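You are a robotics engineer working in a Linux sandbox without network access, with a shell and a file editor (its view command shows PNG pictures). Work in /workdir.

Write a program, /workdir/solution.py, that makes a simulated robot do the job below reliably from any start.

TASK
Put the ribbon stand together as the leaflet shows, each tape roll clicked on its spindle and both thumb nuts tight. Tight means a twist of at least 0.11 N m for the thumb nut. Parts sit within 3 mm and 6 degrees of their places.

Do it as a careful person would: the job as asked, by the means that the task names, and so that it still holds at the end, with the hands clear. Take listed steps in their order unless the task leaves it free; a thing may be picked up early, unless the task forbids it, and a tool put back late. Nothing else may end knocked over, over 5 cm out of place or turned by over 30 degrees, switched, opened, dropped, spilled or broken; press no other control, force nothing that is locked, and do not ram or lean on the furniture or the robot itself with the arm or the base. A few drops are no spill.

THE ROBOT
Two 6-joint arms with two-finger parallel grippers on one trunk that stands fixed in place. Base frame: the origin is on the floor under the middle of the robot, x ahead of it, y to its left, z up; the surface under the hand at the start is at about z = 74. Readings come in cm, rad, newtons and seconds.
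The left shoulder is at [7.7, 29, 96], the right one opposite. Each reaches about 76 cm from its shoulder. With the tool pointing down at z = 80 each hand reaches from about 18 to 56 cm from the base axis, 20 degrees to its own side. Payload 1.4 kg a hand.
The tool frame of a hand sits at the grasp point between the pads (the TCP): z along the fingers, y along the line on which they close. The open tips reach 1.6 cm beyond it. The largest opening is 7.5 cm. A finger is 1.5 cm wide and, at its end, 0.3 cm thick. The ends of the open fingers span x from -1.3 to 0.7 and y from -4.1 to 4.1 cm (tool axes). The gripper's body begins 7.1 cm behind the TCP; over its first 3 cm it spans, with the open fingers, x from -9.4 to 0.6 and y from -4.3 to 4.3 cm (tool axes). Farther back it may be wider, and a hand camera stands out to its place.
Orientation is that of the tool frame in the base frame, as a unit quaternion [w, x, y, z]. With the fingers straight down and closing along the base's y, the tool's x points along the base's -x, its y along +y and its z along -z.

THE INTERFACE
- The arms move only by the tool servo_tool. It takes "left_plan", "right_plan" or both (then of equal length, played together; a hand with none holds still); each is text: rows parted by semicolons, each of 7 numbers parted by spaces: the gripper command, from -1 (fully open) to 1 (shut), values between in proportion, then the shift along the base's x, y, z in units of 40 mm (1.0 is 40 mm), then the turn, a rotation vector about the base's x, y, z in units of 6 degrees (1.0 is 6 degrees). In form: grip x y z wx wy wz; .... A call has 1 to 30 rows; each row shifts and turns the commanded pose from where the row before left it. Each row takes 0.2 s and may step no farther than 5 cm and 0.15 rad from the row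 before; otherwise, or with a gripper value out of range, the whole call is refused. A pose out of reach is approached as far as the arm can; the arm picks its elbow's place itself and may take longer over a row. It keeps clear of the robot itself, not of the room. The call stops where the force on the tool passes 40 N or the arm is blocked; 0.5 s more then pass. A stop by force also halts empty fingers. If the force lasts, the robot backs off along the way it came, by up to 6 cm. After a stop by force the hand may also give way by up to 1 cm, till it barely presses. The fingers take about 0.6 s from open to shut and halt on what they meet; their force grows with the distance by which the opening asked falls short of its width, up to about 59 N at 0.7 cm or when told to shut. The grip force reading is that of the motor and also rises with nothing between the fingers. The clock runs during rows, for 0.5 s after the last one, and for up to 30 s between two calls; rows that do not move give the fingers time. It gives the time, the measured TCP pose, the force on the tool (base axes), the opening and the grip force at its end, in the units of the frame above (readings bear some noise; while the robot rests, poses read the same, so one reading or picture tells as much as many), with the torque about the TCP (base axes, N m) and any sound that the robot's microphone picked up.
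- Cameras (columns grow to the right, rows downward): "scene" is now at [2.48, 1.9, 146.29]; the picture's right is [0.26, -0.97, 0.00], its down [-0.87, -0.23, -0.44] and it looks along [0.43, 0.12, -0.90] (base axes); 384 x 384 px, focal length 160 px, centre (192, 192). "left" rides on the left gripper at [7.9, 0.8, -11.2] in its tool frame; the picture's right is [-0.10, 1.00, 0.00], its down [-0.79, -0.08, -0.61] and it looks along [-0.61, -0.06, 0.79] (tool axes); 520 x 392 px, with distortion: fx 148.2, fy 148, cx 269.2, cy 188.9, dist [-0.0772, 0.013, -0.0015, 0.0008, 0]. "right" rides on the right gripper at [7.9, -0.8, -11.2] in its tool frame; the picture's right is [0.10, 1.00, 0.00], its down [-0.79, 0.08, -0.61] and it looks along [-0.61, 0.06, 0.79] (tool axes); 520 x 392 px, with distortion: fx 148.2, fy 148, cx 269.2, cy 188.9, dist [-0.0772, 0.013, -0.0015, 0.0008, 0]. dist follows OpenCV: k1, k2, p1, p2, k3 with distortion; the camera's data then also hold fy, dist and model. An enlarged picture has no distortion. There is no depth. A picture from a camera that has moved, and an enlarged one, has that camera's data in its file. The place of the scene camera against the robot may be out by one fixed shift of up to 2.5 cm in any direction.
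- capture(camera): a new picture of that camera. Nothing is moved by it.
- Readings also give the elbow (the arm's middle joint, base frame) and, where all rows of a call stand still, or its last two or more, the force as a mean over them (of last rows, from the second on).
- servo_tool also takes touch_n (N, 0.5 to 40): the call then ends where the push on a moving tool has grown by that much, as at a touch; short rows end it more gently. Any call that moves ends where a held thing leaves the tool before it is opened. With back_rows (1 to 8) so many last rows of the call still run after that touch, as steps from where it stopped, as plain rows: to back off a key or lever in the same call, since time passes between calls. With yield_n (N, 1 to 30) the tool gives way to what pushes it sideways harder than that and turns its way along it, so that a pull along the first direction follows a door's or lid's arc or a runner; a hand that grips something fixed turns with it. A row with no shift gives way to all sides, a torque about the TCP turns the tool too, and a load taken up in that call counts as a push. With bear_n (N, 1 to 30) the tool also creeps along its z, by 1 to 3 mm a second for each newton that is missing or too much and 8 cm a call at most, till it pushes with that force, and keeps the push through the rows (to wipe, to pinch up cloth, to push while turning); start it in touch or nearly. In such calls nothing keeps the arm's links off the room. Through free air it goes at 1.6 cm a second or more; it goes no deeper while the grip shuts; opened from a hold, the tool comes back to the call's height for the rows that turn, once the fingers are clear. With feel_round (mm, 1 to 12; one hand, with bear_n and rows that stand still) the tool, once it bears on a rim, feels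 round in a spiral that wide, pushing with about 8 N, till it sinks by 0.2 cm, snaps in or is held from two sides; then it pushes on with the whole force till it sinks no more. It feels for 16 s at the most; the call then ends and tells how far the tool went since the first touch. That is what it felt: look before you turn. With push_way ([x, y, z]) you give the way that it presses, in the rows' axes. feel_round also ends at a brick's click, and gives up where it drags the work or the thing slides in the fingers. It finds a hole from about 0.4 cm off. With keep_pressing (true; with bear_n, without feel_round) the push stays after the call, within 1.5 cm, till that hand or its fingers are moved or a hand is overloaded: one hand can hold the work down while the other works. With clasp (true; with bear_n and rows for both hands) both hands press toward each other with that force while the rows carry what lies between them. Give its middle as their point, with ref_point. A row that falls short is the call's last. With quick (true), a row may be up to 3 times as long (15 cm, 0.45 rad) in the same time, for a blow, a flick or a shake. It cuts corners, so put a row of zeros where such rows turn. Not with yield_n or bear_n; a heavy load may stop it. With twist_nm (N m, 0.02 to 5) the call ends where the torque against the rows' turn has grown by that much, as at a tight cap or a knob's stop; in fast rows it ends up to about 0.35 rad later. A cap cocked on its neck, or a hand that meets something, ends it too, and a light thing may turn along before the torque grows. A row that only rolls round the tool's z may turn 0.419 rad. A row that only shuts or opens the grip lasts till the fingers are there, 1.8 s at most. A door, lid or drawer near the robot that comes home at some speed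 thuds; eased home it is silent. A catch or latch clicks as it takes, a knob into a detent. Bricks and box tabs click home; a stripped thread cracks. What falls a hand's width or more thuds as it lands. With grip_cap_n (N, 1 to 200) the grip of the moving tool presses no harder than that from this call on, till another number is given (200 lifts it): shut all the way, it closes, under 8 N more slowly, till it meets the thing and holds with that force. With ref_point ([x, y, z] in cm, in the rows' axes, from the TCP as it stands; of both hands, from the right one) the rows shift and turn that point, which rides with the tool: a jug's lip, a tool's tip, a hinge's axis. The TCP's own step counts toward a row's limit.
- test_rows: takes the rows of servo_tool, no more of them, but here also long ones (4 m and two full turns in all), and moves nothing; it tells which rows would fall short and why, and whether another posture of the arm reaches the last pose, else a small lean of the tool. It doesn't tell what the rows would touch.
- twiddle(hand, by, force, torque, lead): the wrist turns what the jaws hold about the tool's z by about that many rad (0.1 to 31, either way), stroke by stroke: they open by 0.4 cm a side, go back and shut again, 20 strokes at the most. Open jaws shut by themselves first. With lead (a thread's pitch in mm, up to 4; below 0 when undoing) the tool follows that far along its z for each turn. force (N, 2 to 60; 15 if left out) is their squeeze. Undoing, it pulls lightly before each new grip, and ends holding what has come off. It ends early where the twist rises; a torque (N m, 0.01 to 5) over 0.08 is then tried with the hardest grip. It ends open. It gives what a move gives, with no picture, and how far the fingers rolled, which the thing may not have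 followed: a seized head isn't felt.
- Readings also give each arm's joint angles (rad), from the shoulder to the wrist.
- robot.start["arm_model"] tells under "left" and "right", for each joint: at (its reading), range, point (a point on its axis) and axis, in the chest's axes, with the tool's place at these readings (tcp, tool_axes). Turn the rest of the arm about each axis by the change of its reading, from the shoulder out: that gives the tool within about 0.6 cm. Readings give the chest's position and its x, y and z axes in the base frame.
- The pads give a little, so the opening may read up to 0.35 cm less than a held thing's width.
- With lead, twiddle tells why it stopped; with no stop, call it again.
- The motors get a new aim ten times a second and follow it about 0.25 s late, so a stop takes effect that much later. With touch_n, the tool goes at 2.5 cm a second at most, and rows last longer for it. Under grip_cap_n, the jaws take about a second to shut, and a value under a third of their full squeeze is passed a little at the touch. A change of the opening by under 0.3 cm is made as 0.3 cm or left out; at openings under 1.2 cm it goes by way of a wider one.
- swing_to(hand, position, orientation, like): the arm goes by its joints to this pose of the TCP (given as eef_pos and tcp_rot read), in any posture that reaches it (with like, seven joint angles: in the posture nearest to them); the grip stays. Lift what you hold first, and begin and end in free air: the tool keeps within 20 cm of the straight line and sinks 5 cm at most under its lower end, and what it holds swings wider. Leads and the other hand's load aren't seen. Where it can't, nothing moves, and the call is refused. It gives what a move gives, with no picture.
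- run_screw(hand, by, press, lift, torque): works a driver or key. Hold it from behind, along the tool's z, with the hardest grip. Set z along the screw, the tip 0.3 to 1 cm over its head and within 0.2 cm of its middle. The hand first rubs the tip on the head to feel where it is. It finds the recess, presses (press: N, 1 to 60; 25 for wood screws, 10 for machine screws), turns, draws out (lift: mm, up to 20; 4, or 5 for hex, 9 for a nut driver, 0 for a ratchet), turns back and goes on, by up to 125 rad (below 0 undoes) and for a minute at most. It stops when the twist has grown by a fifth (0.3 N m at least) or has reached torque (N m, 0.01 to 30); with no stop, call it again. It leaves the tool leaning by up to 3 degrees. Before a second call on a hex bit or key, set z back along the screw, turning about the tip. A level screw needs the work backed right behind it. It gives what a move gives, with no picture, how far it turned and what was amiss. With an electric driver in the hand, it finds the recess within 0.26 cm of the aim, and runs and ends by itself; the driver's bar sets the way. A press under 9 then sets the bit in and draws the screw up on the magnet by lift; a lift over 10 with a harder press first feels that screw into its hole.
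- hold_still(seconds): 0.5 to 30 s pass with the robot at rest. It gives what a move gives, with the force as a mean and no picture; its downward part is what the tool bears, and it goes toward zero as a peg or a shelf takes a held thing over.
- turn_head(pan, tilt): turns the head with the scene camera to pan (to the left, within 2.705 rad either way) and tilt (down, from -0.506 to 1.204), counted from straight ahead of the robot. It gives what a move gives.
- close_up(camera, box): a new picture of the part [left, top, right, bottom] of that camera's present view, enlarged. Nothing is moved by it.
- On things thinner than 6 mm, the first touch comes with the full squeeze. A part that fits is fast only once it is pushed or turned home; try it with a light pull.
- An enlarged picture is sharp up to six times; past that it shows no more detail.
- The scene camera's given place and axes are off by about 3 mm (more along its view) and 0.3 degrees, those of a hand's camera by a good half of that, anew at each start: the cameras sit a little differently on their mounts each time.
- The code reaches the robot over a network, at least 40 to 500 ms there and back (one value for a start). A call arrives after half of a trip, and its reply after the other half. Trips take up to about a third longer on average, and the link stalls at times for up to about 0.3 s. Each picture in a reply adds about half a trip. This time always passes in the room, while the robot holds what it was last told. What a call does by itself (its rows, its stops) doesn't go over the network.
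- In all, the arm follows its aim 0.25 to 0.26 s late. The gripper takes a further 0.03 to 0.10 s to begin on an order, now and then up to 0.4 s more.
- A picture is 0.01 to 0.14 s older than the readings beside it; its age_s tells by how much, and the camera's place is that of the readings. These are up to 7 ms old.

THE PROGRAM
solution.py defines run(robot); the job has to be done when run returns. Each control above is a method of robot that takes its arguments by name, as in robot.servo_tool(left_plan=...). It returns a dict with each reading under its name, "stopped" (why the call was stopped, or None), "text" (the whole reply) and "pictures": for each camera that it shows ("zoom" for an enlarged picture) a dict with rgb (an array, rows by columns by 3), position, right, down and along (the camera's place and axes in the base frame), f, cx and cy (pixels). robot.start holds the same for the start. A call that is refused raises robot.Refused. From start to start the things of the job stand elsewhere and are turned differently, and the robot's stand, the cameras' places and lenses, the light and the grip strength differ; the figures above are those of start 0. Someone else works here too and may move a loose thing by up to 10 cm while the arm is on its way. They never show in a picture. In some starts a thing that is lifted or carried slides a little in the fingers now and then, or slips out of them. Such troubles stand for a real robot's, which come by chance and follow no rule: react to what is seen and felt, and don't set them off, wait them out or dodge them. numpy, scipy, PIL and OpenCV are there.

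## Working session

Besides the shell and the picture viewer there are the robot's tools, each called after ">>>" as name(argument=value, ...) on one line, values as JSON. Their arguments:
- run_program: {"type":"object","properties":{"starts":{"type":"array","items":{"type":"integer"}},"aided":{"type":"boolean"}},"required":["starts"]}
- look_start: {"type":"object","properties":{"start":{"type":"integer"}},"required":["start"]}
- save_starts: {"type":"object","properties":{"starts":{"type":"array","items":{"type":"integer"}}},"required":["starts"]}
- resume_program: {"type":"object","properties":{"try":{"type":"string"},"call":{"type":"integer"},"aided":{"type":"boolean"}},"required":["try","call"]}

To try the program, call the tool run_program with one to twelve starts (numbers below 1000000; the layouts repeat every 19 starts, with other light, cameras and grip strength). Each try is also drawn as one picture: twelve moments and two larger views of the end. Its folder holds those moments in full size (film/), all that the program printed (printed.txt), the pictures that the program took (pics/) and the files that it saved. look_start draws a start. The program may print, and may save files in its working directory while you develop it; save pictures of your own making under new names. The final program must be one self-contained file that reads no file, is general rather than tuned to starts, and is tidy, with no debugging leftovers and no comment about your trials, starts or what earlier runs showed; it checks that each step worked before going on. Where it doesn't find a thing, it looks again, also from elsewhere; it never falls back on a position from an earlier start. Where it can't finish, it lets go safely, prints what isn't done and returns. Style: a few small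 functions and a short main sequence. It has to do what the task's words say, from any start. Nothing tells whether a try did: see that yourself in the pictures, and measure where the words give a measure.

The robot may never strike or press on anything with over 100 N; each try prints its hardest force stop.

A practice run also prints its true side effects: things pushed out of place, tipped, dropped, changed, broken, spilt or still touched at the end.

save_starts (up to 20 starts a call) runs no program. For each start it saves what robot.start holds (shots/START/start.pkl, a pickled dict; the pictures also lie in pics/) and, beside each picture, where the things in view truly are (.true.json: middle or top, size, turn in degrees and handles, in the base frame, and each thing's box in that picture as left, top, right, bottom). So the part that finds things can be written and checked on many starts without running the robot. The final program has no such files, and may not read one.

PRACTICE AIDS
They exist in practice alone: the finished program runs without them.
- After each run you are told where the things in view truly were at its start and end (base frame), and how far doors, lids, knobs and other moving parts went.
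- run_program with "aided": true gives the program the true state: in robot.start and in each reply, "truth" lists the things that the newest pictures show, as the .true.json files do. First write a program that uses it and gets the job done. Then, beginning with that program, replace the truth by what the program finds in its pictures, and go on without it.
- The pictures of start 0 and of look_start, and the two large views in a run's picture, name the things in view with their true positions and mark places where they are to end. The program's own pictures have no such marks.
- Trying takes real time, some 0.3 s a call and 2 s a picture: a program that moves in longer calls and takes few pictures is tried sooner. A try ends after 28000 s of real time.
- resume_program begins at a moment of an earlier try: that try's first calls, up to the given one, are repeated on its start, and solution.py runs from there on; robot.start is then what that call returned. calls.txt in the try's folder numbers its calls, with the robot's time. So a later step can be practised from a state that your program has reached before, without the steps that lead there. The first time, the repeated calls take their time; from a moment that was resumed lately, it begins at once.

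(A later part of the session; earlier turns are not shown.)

```bash
cd /workdir; cat dev/src/3_robot.py dev/src/4_survey.py
```

```text
# ---------------------------------------------------------------- the robot

LINKS = (((6, -30, 96), Z), ((2, 0, 0), Y), ((0, 0, 26.4), Y), ((-6, 0, 24.5), Y), ((0, 0, 7.4), X), ((0, 0, 0), Y))
TOOL = shift(4.4, 16.63, 0) @ turn(X, -90)
LIMITS = np.array([(-147, -87, 25, -88, 2, -118), (171, 118, 174, 88, 177, 118)])
FINGER = Prism([(0.75, 1.65), (-0.5, 1.65), (-8.4, -7), (0.75, -7)], -0.6, 0.6, UPRIGHT)
WIDE_OPEN = 7.5
SLACK = np.array([1.0, 1.0, 20, 2.5, 2.5, 2.5])


class Link:
    """The line to the robot, with its latest readings."""

    def __init__(self, robot):
        self.robot, self.readings, self.snaps = robot, dict(robot.start), 0

    def call(self, name, **arguments):
        reply = getattr(self.robot, name)(**arguments)
        self.readings.update(reply)
        self.snaps += "snap" in str(reply.get("heard"))
        return reply

    def zoom(self, camera, eye, point, radius):
        """An enlarged picture of the ball round a point, from a camera that stands at the pose eye."""
        lens, local = self.robot.start["pictures"][camera], inv(eye) @ np.r_[point, 1]
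        scale, size = lens["f"] / max(local[2], 1), np.array(lens["rgb"].shape[1::-1])
        half = np.clip(scale * radius, 32, size.min() / 2) * size / size.min()
        middle = np.clip((lens["cx"], lens["cy"]) + scale * local[:2], half, size - half)
        box = [int(value) for value in (*(middle - half), *(middle + half))]
        return self.call("close_up", camera=camera, box=box)["pictures"]["zoom"]


class Arm:
    """One arm. Its poses are true ones: the readings, corrected by the measured joint offsets and camera mount."""

    def __init__(self, link, side):
        self.link, self.side, self.opening = link, side, WIDE_OPEN
        self.mirror = np.diag([1, -1 if side == "left" else 1, 1, 1])
        self.offsets, self.mount, self.load, self.hold = np.zeros(6), np.eye(4), None, np.eye(4)
        self.command = self.read_pose()
        self.eye = inv(self.command) @ camera_pose(link.robot.start["pictures"][side])

    def reading(self, name):
        return np.array(self.link.readings[f"{self.side}_{name}"], float)

    def read_joints(self):
        return np.degrees(np.delete(self.reading("joint angles"), 2))

    def read_pose(self):
        pose = shift(*self.reading("eef_pos"))
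        pose[:3, :3] = Rotation.from_quat(np.roll(self.reading("tcp_rot"), -1)).as_matrix()
        return pose

    def joints(self):
        return self.read_joints() + self.offsets

    def correction(self, read_joints):
        return self.forward(read_joints + self.offsets) @ inv(self.forward(read_joints))

    def pose(self):
        return self.correction(self.read_joints()) @ self.read_pose()

    def lead(self):
        """How far the commanded pose is ahead of the tool. The arm is soft and pushes in proportion."""
        return between(self.read_pose(), self.command)

    def forward(self, joints, links=6, end=TOOL):
        pose = np.eye(4)
        for k, (place, axis) in enumerate(LINKS[:links]):
            pose = pose @ shift(*place) @ turn(axis, joints[..., k])
        return self.mirror @ pose @ end @ self.mirror

    def inverse(self, pose):
        """The joint angles for this pose of the tool. Beyond its reach the arm points that way, nearly straight."""
        wrist = shift(-6, 30, -96) @ self.mirror @ pose @ self.mirror @ inv(TOOL)
        pan = np.arctan2(wrist[..., 1, 3], wrist[..., 0, 3])
        wrist = turn(Z, -np.degrees(pan)) @ wrist
        slope = np.arctan2(wrist[..., 0, 1], wrist[..., 2, 1]) % (2 * np.pi)
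        out, up = wrist[..., 0, 3] - 2 - 7.4 * np.sin(slope), wrist[..., 2, 3] - 7.4 * np.cos(slope)
        upper, fore = 26.4, np.hypot(6, 24.5)
        bend = np.arccos(np.clip((out ** 2 + up ** 2 - upper ** 2 - fore ** 2) / (2 * upper * fore), -1, 0.983))
        shoulder = np.arctan2(out, up) - np.arctan2(fore * np.sin(bend), upper + fore * np.cos(bend))
        elbow = bend + np.arctan2(6, 24.5)
        swing, roll = np.arccos(np.clip(wrist[..., 1, 1], -1, 1)), np.arctan2(wrist[..., 1, 0], -wrist[..., 1, 2])
        return np.degrees(np.stack([pan, shoulder, elbow, slope - shoulder - elbow, swing, roll], -1))

    def camera(self):
        return self.pose() @ self.eye @ self.mount

    def look(self, point, radius):
        picture = self.link.zoom(self.side, self.camera(), point, radius)
        fingers = [(FINGER, self.pose() @ shift(y=side * (self.reading("grip_width") / 2 + 0.55))) for side in (-1, 1)]
        return View(picture, self.correction(self.read_joints()) @ camera_pose(picture) @ self.mount, fingers)

    def play(self, steps, **options):
        """Plays steps of shift and rotation vector. Gives the last reply."""
        grip = 1 - 2 * self.opening / WIDE_OPEN
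        rows = [" ".join(f"{value:.5f}" for value in (grip, *step[:3] / 4, *step[3:] / 6)) for step in steps]
        for first in range(0, len(rows), 30):
            reply = self.link.call("servo_tool", **{f"{self.side}_plan": ";".join(rows[first:first + 30])}, **options)
            self.command = reduce(stepped, steps[first:first + 30], self.command)
            if reply["stopped"] or "out of reach" in reply["text"]:
                self.command = self.read_pose()
            if reply["stopped"]:
                break
        return reply

    def glide(self, joints, pace=1.0):
        """Goes through free air to these joint angles."""
        start, end = self.read_joints(), np.clip(joints - self.offsets, LIMITS[0] - (0, 0, 5, 0, 0, 0), LIMITS[1])
        for count in range(1, 200):
            shares = np.linspace(0, 1, count + 1)[:, None]
            poses = self.forward(start + (end - start) * (shares - 0.07 * np.sin(2 * np.pi * shares)))
            steps = np.array([between(a, b) for a, b in zip(poses, poses[1:])])
            if (norm(steps.reshape(-1, 2, 3), axis=2) < np.array([4.5, 8.4]) * pace).all():
                break
        if self.play(steps)["stopped"]:
            raise Failed(f"the {self.side} arm was stopped on its way")

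    def rise(self, height, pace=0.4):
        self.glide(self.inverse(shift(z=height) @ self.pose()), pace)

    def nudge(self, step, **options):
        """Moves by a short shift and rotation vector. Gives the reply."""
        step = (np.reshape(step, (2, 3)) @ self.correction(self.read_joints())[:3, :3]).ravel()
        count = int(max(norm(step[:3]) / 1.5, norm(step[3:]) / 4)) + 1
        return self.play([step / count] * count, **options)

    def steer(self, error):
        """A step that works off this error against the joints' friction, but never pushes hard sideways."""
        lead = self.lead()
        return np.clip(lead + 0.75 * error + 0.05 * np.sign(error) * (abs(error) > 0.07), -SLACK, SLACK) - lead

    def relax(self):
        """Stops pushing on what the tool touches."""
        lead = self.lead()
        excess = lead - np.clip(lead, -0.3 * SLACK.clip(max=3) / (1, 1, 3, 1, 1, 1), 0.3 * SLACK)
        if norm(excess) > 0.15:
            self.nudge(-excess)

    def settle(self, goal, tolerance):
        """Brings the tool to a nearby pose in free air."""
        for _ in range(6):
            error = between(self.pose(), goal)
            if norm(error / (1, 1, 3, 8, 8, 8)) < tolerance:
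                break
            self.nudge(self.steer(error))

    def lower(self, goal, stride, tolerance=np.inf, push=1.5):
        """Goes down to the goal, or till the tool trails its command by push. Gives the height left above the goal."""
        free, waits = max(self.lead()[Z], 0), 0
        for _ in range(24):
            error, behind = between(self.pose(), goal), free - self.lead()[Z]
            if error[Z] > -0.1 or behind > push:
                break
            waits = waits + 1 if waits < 3 and norm(error[:2]) > tolerance else 0
            step = self.steer(error)
            step[Z] = -0.02 if waits else max(error[Z] - 0.5 * max(behind - 0.5, 0), -stride)
            if self.nudge(step)["stopped"]:
                return -error[Z]
        if behind > 0.8:
            self.relax()
        return -error[Z]

    def wiggle(self, radius):
        """Presses down lightly and feels round in a spiral."""
        angles = np.linspace(0, 8 * np.pi, 26)
        radii = radius * np.minimum(0.45 + angles / 30, (8 * np.pi - angles) / 4)
        path = np.c_[radii * np.cos(angles), radii * np.sin(angles), np.full(26, -0.5), np.zeros((26, 3))]
        self.play(np.diff(path, axis=0, prepend=0))

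    def grip(self, opening, **options):
        """Moves the fingers. Gives the width they stop at."""
        self.opening = min(opening, WIDE_OPEN)
        self.play(np.zeros((1, 6)), **options)
        return float(self.reading("grip_width"))


# ---------------------------------------------------------------- finding things on the table

CELL = 1 / 3
GRID = np.stack(np.meshgrid(np.arange(10, 95, CELL), np.arange(-55, 65, CELL), TABLE + 2, indexing="ij"), -1)[:, :, 0]
HUES = {"blue": (221, 10), "wood": (30, 8), "yellow": (46, 8), "pink": (336, 12), "purple": (267, 15), "teal": (185, 15),
        "red": (2, 11), "green": (128, 25)}


def cells(points):
    return np.clip(np.rint((points[..., :2] - GRID[0, 0, :2]) / CELL), 0, np.array(GRID.shape[:2]) - 1).astype(np.int32)


def covered(points):
    """The cells of the grid that lie among these points, seen from above."""
    return cv2.fillConvexPoly(np.zeros(GRID.shape[:2], np.uint8), cv2.convexHull(cells(points)[:, ::-1].copy()), 1) > 0


def depth(mask):
    """How far each cell lies inside the mask."""
    return CELL * cv2.distanceTransform(np.uint8(mask), cv2.DIST_L2, 5)


def grown(mask, by):
    return depth(~mask) <= by


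def on_table(part, pose, sideways, about):
    """A source of doubt for a part that may have slid and turned where it stands."""
    if part.kind in ("roll", "reel", "spindle", "spool", "ring", "nut") and abs(pose[Z, Z]) > 0.9:
        about = 15 if part.kind == "nut" else 0
    return shift(*pose[:3, 3]), (sideways, sideways, 0, 0, 0, about)


class Survey:
    """The table as seen from above, pieced together from the pictures of one camera."""

    def __init__(self, views):
        self.views, self.taken, image = views, np.zeros(GRID.shape[:2], bool), np.zeros(GRID.shape, np.float32)
        for view in views:
            pixels = view.pixels(GRID)
            image = np.where(view.shows(pixels, 1)[..., None], sample(view.rgb, pixels), image)
        near = image[(abs(GRID[..., :2] - (42, 15)) < 24).all(-1)]
        grey = np.median(near[(np.ptp(near, axis=1) < 0.3 * near.max(1)) & (near.max(1) > 0.7 * np.percentile(near, 85))], 0)
        self.hue, self.saturation, self.value = cv2.split(cv2.cvtColor(image / grey, cv2.COLOR_RGB2HSV))
        self.bare = (self.saturation < 0.25) & (self.value > 0.55)

    def coloured(self, colour):
        hue, tolerance = HUES[colour]
        return (abs((self.hue - hue + 180) % 360 - 180) < tolerance) & (self.saturation > 0.3) & (self.value > 0.25)

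    def shadow(self, part, pose):
        """The cells where the part shows if it stands at this pose."""
        eye, points = self.views[0].pose[:3, 3], moved(pose, part.cloud())
        return covered(eye + (points - eye) * (GRID[0, 0, Z] - eye[Z]) / (points[:, Z:] - eye[Z]))

    def claim(self, part):
        self.taken |= grown(self.shadow(part, part.pose), 0.5)

    def matches(self, part, mask, attitudes):
        """For each attitude of the part, where its outline best matches the mask, and how well."""
        middle = GRID[len(GRID) // 2, GRID.shape[1] // 2] * (1, 1, 0)
        for attitude in attitudes:
            points = moved(attitude, part.cloud())
            reach = int((abs(points[:, :2]).max() + 2.5) / CELL)
            window = tuple(slice(centre - reach, centre + reach + 1) for centre in cells(middle))
            apart = depth(~covered(points + middle)[window])
            inside, round_it = (np.float32(zone / zone.sum()) for zone in (apart == 0, (apart > 0.9) & (apart < 2.2)))
            score = cv2.filter2D(np.float32(mask), -1, inside - round_it) + \
                cv2.filter2D(np.float32(self.bare | self.taken) - 1, -1, 0.5 * round_it)
            yield score.max(), shift(*GRID.reshape(-1, 3)[score.argmax(), :2]) @ attitude

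    def check(self, part, pose, slack=0.15):
        """Fits the part near this pose. Gives its pose and the share of its edges that were found."""
        spread = doubt(pose, (self.views[0].pose, (slack,) * 3 + (0.1,) * 3), on_table(part, pose, 0.7, 8))
        measured, share = fit(self.views[1:] or self.views, part, pose, spread)
        return levelled(pose, measured), share

    def find(self, part, attitudes, slack=0.15):
        """Looks for the part by its colour and checks it by its edges. Gives its pose or None."""
        mask, found = self.coloured(part.colour) & ~self.taken, [(0.85, None)]
        for _ in range(3):
            best = sorted(self.matches(part, mask, attitudes), key=lambda match: -match[0])[:4]
            for score, pose in best:
                pose, share = self.check(part, pose, slack)
                found.append((share + score if score > 0.15 else 0, pose))
            if max(quality for quality, _ in found) > 1.2:
                break
            mask &= ~grown(self.shadow(part, best[0][1]), 1)
        self.quality = np.round([q for q, _ in found[1:]], 2), round(float(score), 2)  #DEV
        return max(found, key=lambda entry: entry[0])[1]

    def foreign(self):
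        """The cells that show coloured things or printed paper which are no part of the job."""
        others = ~grown(self.taken, 1) & (GRID[..., X] > 21)
        printed = grown((cv2.morphologyEx(self.value, cv2.MORPH_GRADIENT, np.ones((3, 3))) > 0.4) & others, 2.5) & (self.value > 1.2)
        odd = (printed | (self.saturation > 0.33) & (self.value > 0.4) & ~self.coloured("wood")) & others
        return grown(depth(grown(odd, 2)) > 4.5, 2.5)

    def strangers(self):
        """Points on the foreign things, which are taken to rise steeply from their outlines."""
        odd = self.foreign()
        return np.dstack([GRID[..., :2], TABLE + np.minimum(2 + 2 * depth(odd), 28)])[::2, ::2][odd[::2, ::2]]

    def table_top(self):
        """The cells where a thing can be put down once the parts are out of the way."""
        top = depth(grown(depth(self.bare | self.taken) > 0.7, 1.2)) > 2.2
        return top & ~grown(self.foreign(), 1.5)
```

```bash
cd /workdir; cat dev/src/5_plan.py dev/src/6_cell.py
```

```text
# ---------------------------------------------------------------- choosing grips and ways

Handling = namedtuple("Handling", "width grips turns rests")
Place = namedtuple("Place", "host pose entry")
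PITCHES = (0, 10, 20, 30, 38, 45, 50, 54, -12, -24)
ROUND, ONE_WAY = turn(Z, np.arange(0, 360, 15)), np.eye(4)[None]
HOVER = 4.0


def grips(points, yaws=(0,), pitches=PITCHES):
    """Poses of the tool in a part's frame that have the middle of the pads at these points."""
    return np.array([shift(*point) @ turn(Z, yaw) @ pointing_down(pitch) @ shift(-0.1, 0, -1.0)
                     for point in points for yaw in yaws for pitch in pitches])


HANDLING = {
    "base": Handling(1.0, grips([(POSTS[0], ROW, 4.6)], (90, -90), PITCHES[:5]), ONE_WAY, [np.eye(4)]),
    "tray": Handling(0.0, None, ONE_WAY, [np.eye(4)]),
    "cheek": Handling(1.0, grips([(0.3, 0, 2.5)], (0, 180)), ONE_WAY, [shift(z=1.2)]),
    "bar": Handling(0.6, grips([(-1.8, 0, 2.4), (1.8, 0, 2.4)]), ROUND[::12], [np.eye(4)]),
    "roll": Handling(5.8, grips([(0, 0, 1.15)]), ROUND, [np.eye(4)]),
    "reel": Handling(5.8, grips([(0, 0, 0.95)], pitches=(45, 50, 65, 78, 90, 102, 115, -60, -70, -80, -90, -102, -115)), ROUND,
                     [shift(z=2.9) @ turn(Y, 90) @ shift(z=-0.95)]),
    "spool": Handling(5.7, grips([(0, 0, 1.3)]), ROUND, [np.eye(4)]),
    "ring": Handling(4.0, grips([(0, 0, 0.75)]), ROUND, [np.eye(4)]),
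    "nut": Handling(2.9, grips([(0, 0, 1.05)]), ROUND, [np.eye(4)]),
}


def opening_for(part):
    return min(HANDLING[part.kind].width + 1.8, WIDE_OPEN)


def hand_balls(arm, opening):
    """Balls that cover the fingers, the gripper's body and the camera: their middles in the tool frame, and radii."""
    balls = [(8.1, arm.eye[Y, 3], -11.4, 1.8), (4, 0, -12.5, 1.2), (-4.4, 0, -13, 3.3)]
    balls += [(x, y, -8.6, 2.2) for x in (-7.6, -4.4, -1.2) for y in (-2.7, 0, 2.7)]
    for share in (0, 0.05, 0.11, 0.18, 0.26, 0.36, 0.48, 0.62, 0.8, 1):
        z, radius = 1.4 - 8 * share, 0.2 + share
        balls += [(x, side * (opening / 2 + radius), z, radius) for side in (-1, 1)
                  for x in (0.7 - radius, 1.06 * z - 2.2 + 1.4 * radius)]
    return np.array(balls)


def room(arm, joints, balls, obstacles, floor=TABLE):
    """How far the hand and the wrist stay from the obstacles, the floor and the guard zone round the robot's plate."""
    wrist = moved(arm.forward(joints, 4, shift(z=7.4)), np.array([(0, 0, 0), (-6.5, 0, 0), (0, 0, -7.4)]))
    points = np.concatenate([moved(arm.forward(joints), balls[:, :3]), wrist], -2)
    distances = np.minimum(obstacles.query(points, distance_upper_bound=7)[0], points[..., Z] - floor)
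    as_read = moved(arm.forward(joints - arm.offsets), balls[2:, :3])
    guard = norm((as_read[..., ::2] - ROBOT_PLATE[-1, ::2]).clip(0), axis=-1) - balls[2:, 3] - 0.8
    return np.minimum((distances - np.r_[balls[:, 3], 4.0, 4.5, 4.5]).min(-1), guard.min(-1))


def reach(arm, tools):
    """From 0 for poses of the tool at or beyond a joint's limit to 1 for those well within all."""
    joints = arm.inverse(tools)
    return np.sqrt(np.clip((np.minimum(joints - LIMITS[0], LIMITS[1] - joints).min(-1) - 2) / 14, 0, 1))


def rate(arm, part, tools, lift, obstacles=None):
    """From 0 to 1, how well the arm can hold the part with the tool at these poses, and lift it from there."""
    ratings = np.where(tools[..., Z, Z] < -0.57, 1 - 1.5 * (1 + tools[..., Z, Z]), 0)
    for height in (0, lift):
        ratings[ratings > 0] *= np.sqrt(reach(arm, shift(z=height) @ tools[ratings > 0]))
    if obstacles:
        joints = arm.inverse(shift(z=0.4) @ tools[ratings > 0])
        ratings[ratings > 0] *= np.sqrt(np.clip(room(arm, joints, hand_balls(arm, opening_for(part)), obstacles) - 0.25, 0, 1.2) / 1.2)
    return ratings


def rate_grips(cell, part, poses, lift, obstacles=None, usable=True):
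    """The rating for each pose of the part, each arm and each usable grip, at the best of the part's like turns."""
    _, all_grips, turns, _ = HANDLING[part.kind]
    ratings = np.zeros((len(poses), 2, len(all_grips)))
    for k, (arm, some) in enumerate(zip(cell.arms, np.broadcast_to(usable, ratings.shape[1:]))):
        tools = poses[:, None, None] @ turns[:, None] @ all_grips[some]
        ratings[:, k, some] = rate(arm, part, tools, lift, obstacles).max(1)
    return ratings


def best_turn(cell, arm, part, pose, grip, lift):
    """Of the poses that are the same as this one for the part, the one that suits this grip best."""
    poses = pose @ HANDLING[part.kind].turns
    for height in (0, 0.5, 1.0):
        ratings = rate(arm, part, shift(z=height) @ poses @ grip, lift, cell.obstacles(part))
        if ratings.max() > 0:
            return poses[np.argmax(cell.varied(ratings))]
    raise Failed(f"the {arm.side} hand can't get there with the {part.name}")


def spots(cell, part, count, keep_out=False):
    """Some poses in which the part could stand on the table, clear of all else."""
    free = cell.table & ~grown(cell.footprints(part) | keep_out, 1.5) & (GRID[..., X] > 22) & (abs(GRID[..., Y] - 5) < 45)
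    poses = shift(*cell.random.choice(GRID[free], 8 * count)[:, :2].T, TABLE) @ \
        turn(Z, cell.random.uniform(0, 360, 8 * count)) @ HANDLING[part.kind].rests[0]
    inside = free[tuple(np.moveaxis(cells(moved(poses, thinned(part.cloud(), 1.5))), -1, 0))].all(1)
    return poses[inside][:count]


def route(cell, part, goal, entry, keep_out=None):
    """Chooses an arm and a grip, and a spot for a change of grip if no one grip serves from here to the goal."""
    obstacles, spot = cell.obstacles(part), None
    here = cell.varied(rate_grips(cell, part, part.pose[None], 3, obstacles)[0])
    there = rate_grips(cell, part, goal[None], entry + 1, obstacles)[0]
    ratings = here * there
    if ratings.max() < 0.12 or keep_out is not None:
        poses = spots(cell, part, 400, False if keep_out is None else keep_out)
        first = here * rate_grips(cell, part, poses, 3, obstacles, here > 0.5 * here.max())
        order = np.argsort(-first.max((1, 2)))[:150]
        poses, first = poses[order], first[order]
        second = (there * rate_grips(cell, part, poses, 3, obstacles, there > 0.5 * there.max())).max((1, 2))
        worth = first.max((1, 2)) * (second + 0.001)
        if len(poses) and (keep_out is not None or 0.7 * worth.max() > ratings.max()):
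            spot, ratings = poses[worth.argmax()], first[worth.argmax()]
    if ratings.max() == 0:
        raise Failed(f"no hand can get at the {part.name}")
    arm, grip = np.unravel_index(ratings.argmax(), ratings.shape)
    cell.note = here.max(), there.max(), ratings.max(), None if spot is None else second[worth.argmax()]  #DEV
    return cell.arms[arm], HANDLING[part.kind].grips[grip], spot


def travel(cell, arm, goal):
    """Takes the tool to the goal: up as far as needed, across, and down."""
    for other in cell.arms:
        if other is not arm:
            park(cell, other)
    cross(cell, arm, goal)


def park(cell, arm):
    goal = shift(22, 50 if arm.side == "left" else -50, 100) @ pointing_down()
    if norm(between(arm.pose(), goal)[:3]) > 5:
        cross(cell, arm, goal)


def cross(cell, arm, goal):
    balls, obstacles, ways = hand_balls(arm, arm.opening if not arm.load else opening_for(arm.load)), cell.obstacles(arm.load), []
    if arm.load:
        balls = np.vstack([balls, [(*point, 0.3) for point in moved(arm.hold, thinned(arm.load.cloud(), 1.2))]])
    for level in np.arange(TABLE + 6, TABLE + 30, 1.5):
        ends = [arm.inverse(shift(z=max(level - pose[Z, 3], 0)) @ pose) for pose in (arm.pose(), goal)]
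        ways.append((min(room(arm, np.linspace(*ends, 40), balls, obstacles, TABLE + 1.5).min(), 1.6) - 0.02 * level, ends))
    for joints in (*max(ways, key=lambda way: way[0])[1], arm.inverse(goal)):
        if abs(joints - arm.joints()).max() > 1.5:
            arm.glide(joints)


# ---------------------------------------------------------------- what the robot knows of the table

ROBOT_PLATE = np.mgrid[4:16.1:1.0, -60:60:0.7, 79.3:85.4:1.0].reshape(3, -1).T
ANY_HEADING = shift(z=TABLE) @ turn(Z, np.arange(0, 360, 8))


class Cell:
    """The arms, the parts of the job, and the room that they have."""

    def __init__(self, robot):
        self.link, self.random, self.variety = Link(robot), np.random.default_rng(0), 0.0
        self.arms = [Arm(self.link, side) for side in ("left", "right")]
        self.head_error, self.fixed, self.table = np.eye(4), ROBOT_PLATE, None
        self.base, self.tray = Part("base", "base", "blue"), Part("tray", "tray", "wood")
        self.cheeks = self.in_tray("cheek", "yellow", [shift(x, 8.25, TRAY_TOP) @ turn(Z, 90) for x in (-5.3, -1.1, 3.1)])
        self.bar, = self.in_tray("bar", "black", [shift(-0.1, -1.25, 1.0)])
        self.spindles = self.in_tray("spindle", "white", [shift(x, -6.05, TRAY_TOP) for x in (-4.15, 3.35)])
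        self.rings = self.in_tray("ring", "black", [shift(x, -12.05, 2.6) for x in (-4.15, 3.35)])
        self.rolls = [Part(f"{colour} roll", "roll", colour) for colour in ("red", "green")]
        self.spools = [Part(f"{name} spool", "spool", name.replace("gold", "yellow")) for name in ("pink", "gold", "purple", "teal")]
        self.nuts = [Part(f"nut {number}", "nut", "red") for number in (1, 2)]

    def in_tray(self, kind, colour, poses):
        parts = [Part(f"{kind} {number + 1}", kind, colour) for number in range(len(poses))]
        for part, pose in zip(parts, poses):
            part.pose = pose
            part.ride_on(self.tray)
        return parts

    def on_table(self):
        """The parts that ride on no other."""
        parts = [self.base, self.tray, *self.rolls, *self.spools, *self.nuts, *self.cheeks, self.bar, *self.rings]
        return [part for part in parts if not part.host]

    def clouds(self, but):
        parts = [part for top in self.on_table() if top.found for part in (top, *top.riders)]
        return [moved(part.pose, CLOUDS[part.kind]) for part in parts if part is not but]

    def obstacles(self, but):
        return cKDTree(np.vstack([self.fixed, *self.clouds(but)]))

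    def footprints(self, but):
        return np.any([covered(cloud) for cloud in self.clouds(but)], 0)

    def varied(self, ratings):
        """The ratings, jumbled after a failure so that the next try goes another way."""
        return ratings * self.random.uniform(1 - self.variety, 1, ratings.shape)

    def survey(self):
        for arm in self.arms:
            park(self, arm)
        whole = self.link.call("capture", camera="scene")["pictures"]["scene"]
        tiles = [self.link.zoom("scene", camera_pose(whole), (x, y, TABLE), 19) for x in (30, 60) for y in (-20, 8, 36)]
        return Survey([View(picture, self.head_error @ camera_pose(picture)) for picture in (whole, *tiles)])


def viewpoints(cell, arm, count):
    """Unlike postures from which the hand's camera has the base in full view."""
    low, high = (25, -25, 89, -70, -5), (55, 35, 96, 70, 35)
    x, y, z, yaw, pitch = cell.random.uniform(low, high, (4000, 5)).T
    tools = shift(x, y, z) @ turn(Z, yaw + (-30 if arm.side == "left" else 30)) @ pointing_down(pitch)
    across, down, ahead, _ = (inv(tools @ arm.eye) @ cell.base.pose[:, 3]).T
    tools = tools[(abs(across) < 0.55 * ahead) & (abs(down / ahead + 0.4) < 0.25) & (ahead < 36) & (reach(arm, tools) > 0.6)]
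    tools = tools[room(arm, arm.inverse(tools), hand_balls(arm, WIDE_OPEN), cell.obstacles(None)) > 2.9]
    joints, chosen = arm.inverse(tools) * (2, 1, 1, 1, 1, 0.4), [0]
    for _ in range(count):
        chosen.append(norm(joints[:, None] - joints[chosen], axis=2).min(1).argmax())
    return [tools[k] for k in sorted(chosen[1:], key=lambda k: joints[k, 5])]


def adjust(cell, sightings):
    """Finds the base's pose and the arms' joint offsets and camera mounts that best explain the sightings of the base."""
    start = cell.base.pose

    def misses(values):
        cell.base.pose = start @ shift(*values[:2]) @ turn(Z, values[2])
        for arm, own in zip(cell.arms, values[3:].reshape(2, 12)):
            arm.offsets, arm.mount = own[:6], screw(own[6:])
        errors = [between(cell.base.pose, arm.correction(joints) @ camera @ arm.mount @ seen) for arm, joints, camera, seen in sightings]
        return np.r_[np.ravel(np.divide(errors, np.repeat((0.12, 0.3), 3))), values / np.r_[2, 2, 2, np.tile([1.5] * 6 + [0.18] * 6, 2)]]

    return misses(least_squares(misses, np.zeros(27), loss="soft_l1").x)[:-27].reshape(-1, 6)


def calibrate(cell):
    """Measures the errors of both arms and of the head's camera by looking at the base."""
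    cell.link.call("turn_head", pan=0.05, tilt=1.1)
    survey, base, sightings = cell.survey(), cell.base, []
    pose = survey.find(base, ANY_HEADING, slack=1.2)
    if pose is None:
        raise Failed("the base was not found")
    from_head, _ = fit(survey.views[1:], base, pose, doubt(pose, (survey.views[0].pose, (1.5, 1.5, 1.5, 0, 0, 0)), on_table(base, pose, 0, 1)))
    base.pose, base.found = pose, True
    survey.claim(base)
    cell.fixed = np.vstack([ROBOT_PLATE, survey.strangers()])
    for arm in cell.arms:
        for number, tool in enumerate(viewpoints(cell, arm, 5)):
            travel(cell, arm, tool)
            view, wide = arm.look(base.pose[:3, 3], 17), 1.0 if number < 2 else 0.5
            spread = doubt(base.pose, (view.pose, wide * np.repeat((1.5, 3.0), 3)))
            measured, share = fit([view], base, base.pose, spread)
            if share > 0.5:
                sightings.append((arm, arm.read_joints(), inv(arm.correction(arm.read_joints())) @ view.pose @ inv(arm.mount),
                                  inv(view.pose) @ measured))
                errors = adjust(cell, sightings)
        if sum(sighting[0] is arm for sighting in sightings) < 3 or np.median(abs(errors)) > 1.5:
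            raise Failed(f"the {arm.side} hand's views of the base don't agree")
    cell.head_error = base.pose @ inv(from_head) @ cell.head_error
    cell.note = errors  #DEV


def take_stock(cell):
    """Checks where all the parts on the table are, and looks for those that are not where they were."""
    survey, missing = cell.survey(), []
    for part in cell.on_table():
        pose, share = survey.check(part, part.pose) if part.found else (None, 0)
        part.found = share > 0.55
        if part.found:
            part.move_to(pose)
            survey.claim(part)
    for part in cell.on_table():
        if not part.found and not search(survey, part):
            missing.append(part)
    if cell.table is None:
        cell.table, cell.fixed = survey.table_top(), np.vstack([ROBOT_PLATE, survey.strangers()])
    for x, y in [(x, y) for x in (27, 42) for y in (-5, 25)]:
        if missing:
            arm = cell.arms[0 if y > 0 else 1]
            travel(cell, arm, shift(x, y, 94) @ pointing_down(-10))
            survey = Survey([arm.look(moved(arm.pose(), np.array([[5, 0, 18]]))[0], 30)])
            for part in cell.on_table():
                if part.found:
                    survey.claim(part)
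            missing = [part for part in missing if not search(survey, part)]
    return missing


def search(survey, part):
    rests = HANDLING[part.kind].rests
    flat = [len(HANDLING[part.kind].turns) > 2 and abs(rest[Z, Z]) > 0.9 for rest in rests]
    pose = survey.find(part, [heading @ rest for rest, same in zip(rests, flat) for heading in ANY_HEADING[:1 if same else None]])
    if pose is not None:
        part.move_to(pose)
        part.found = True
        survey.claim(part)
    return part.found
```

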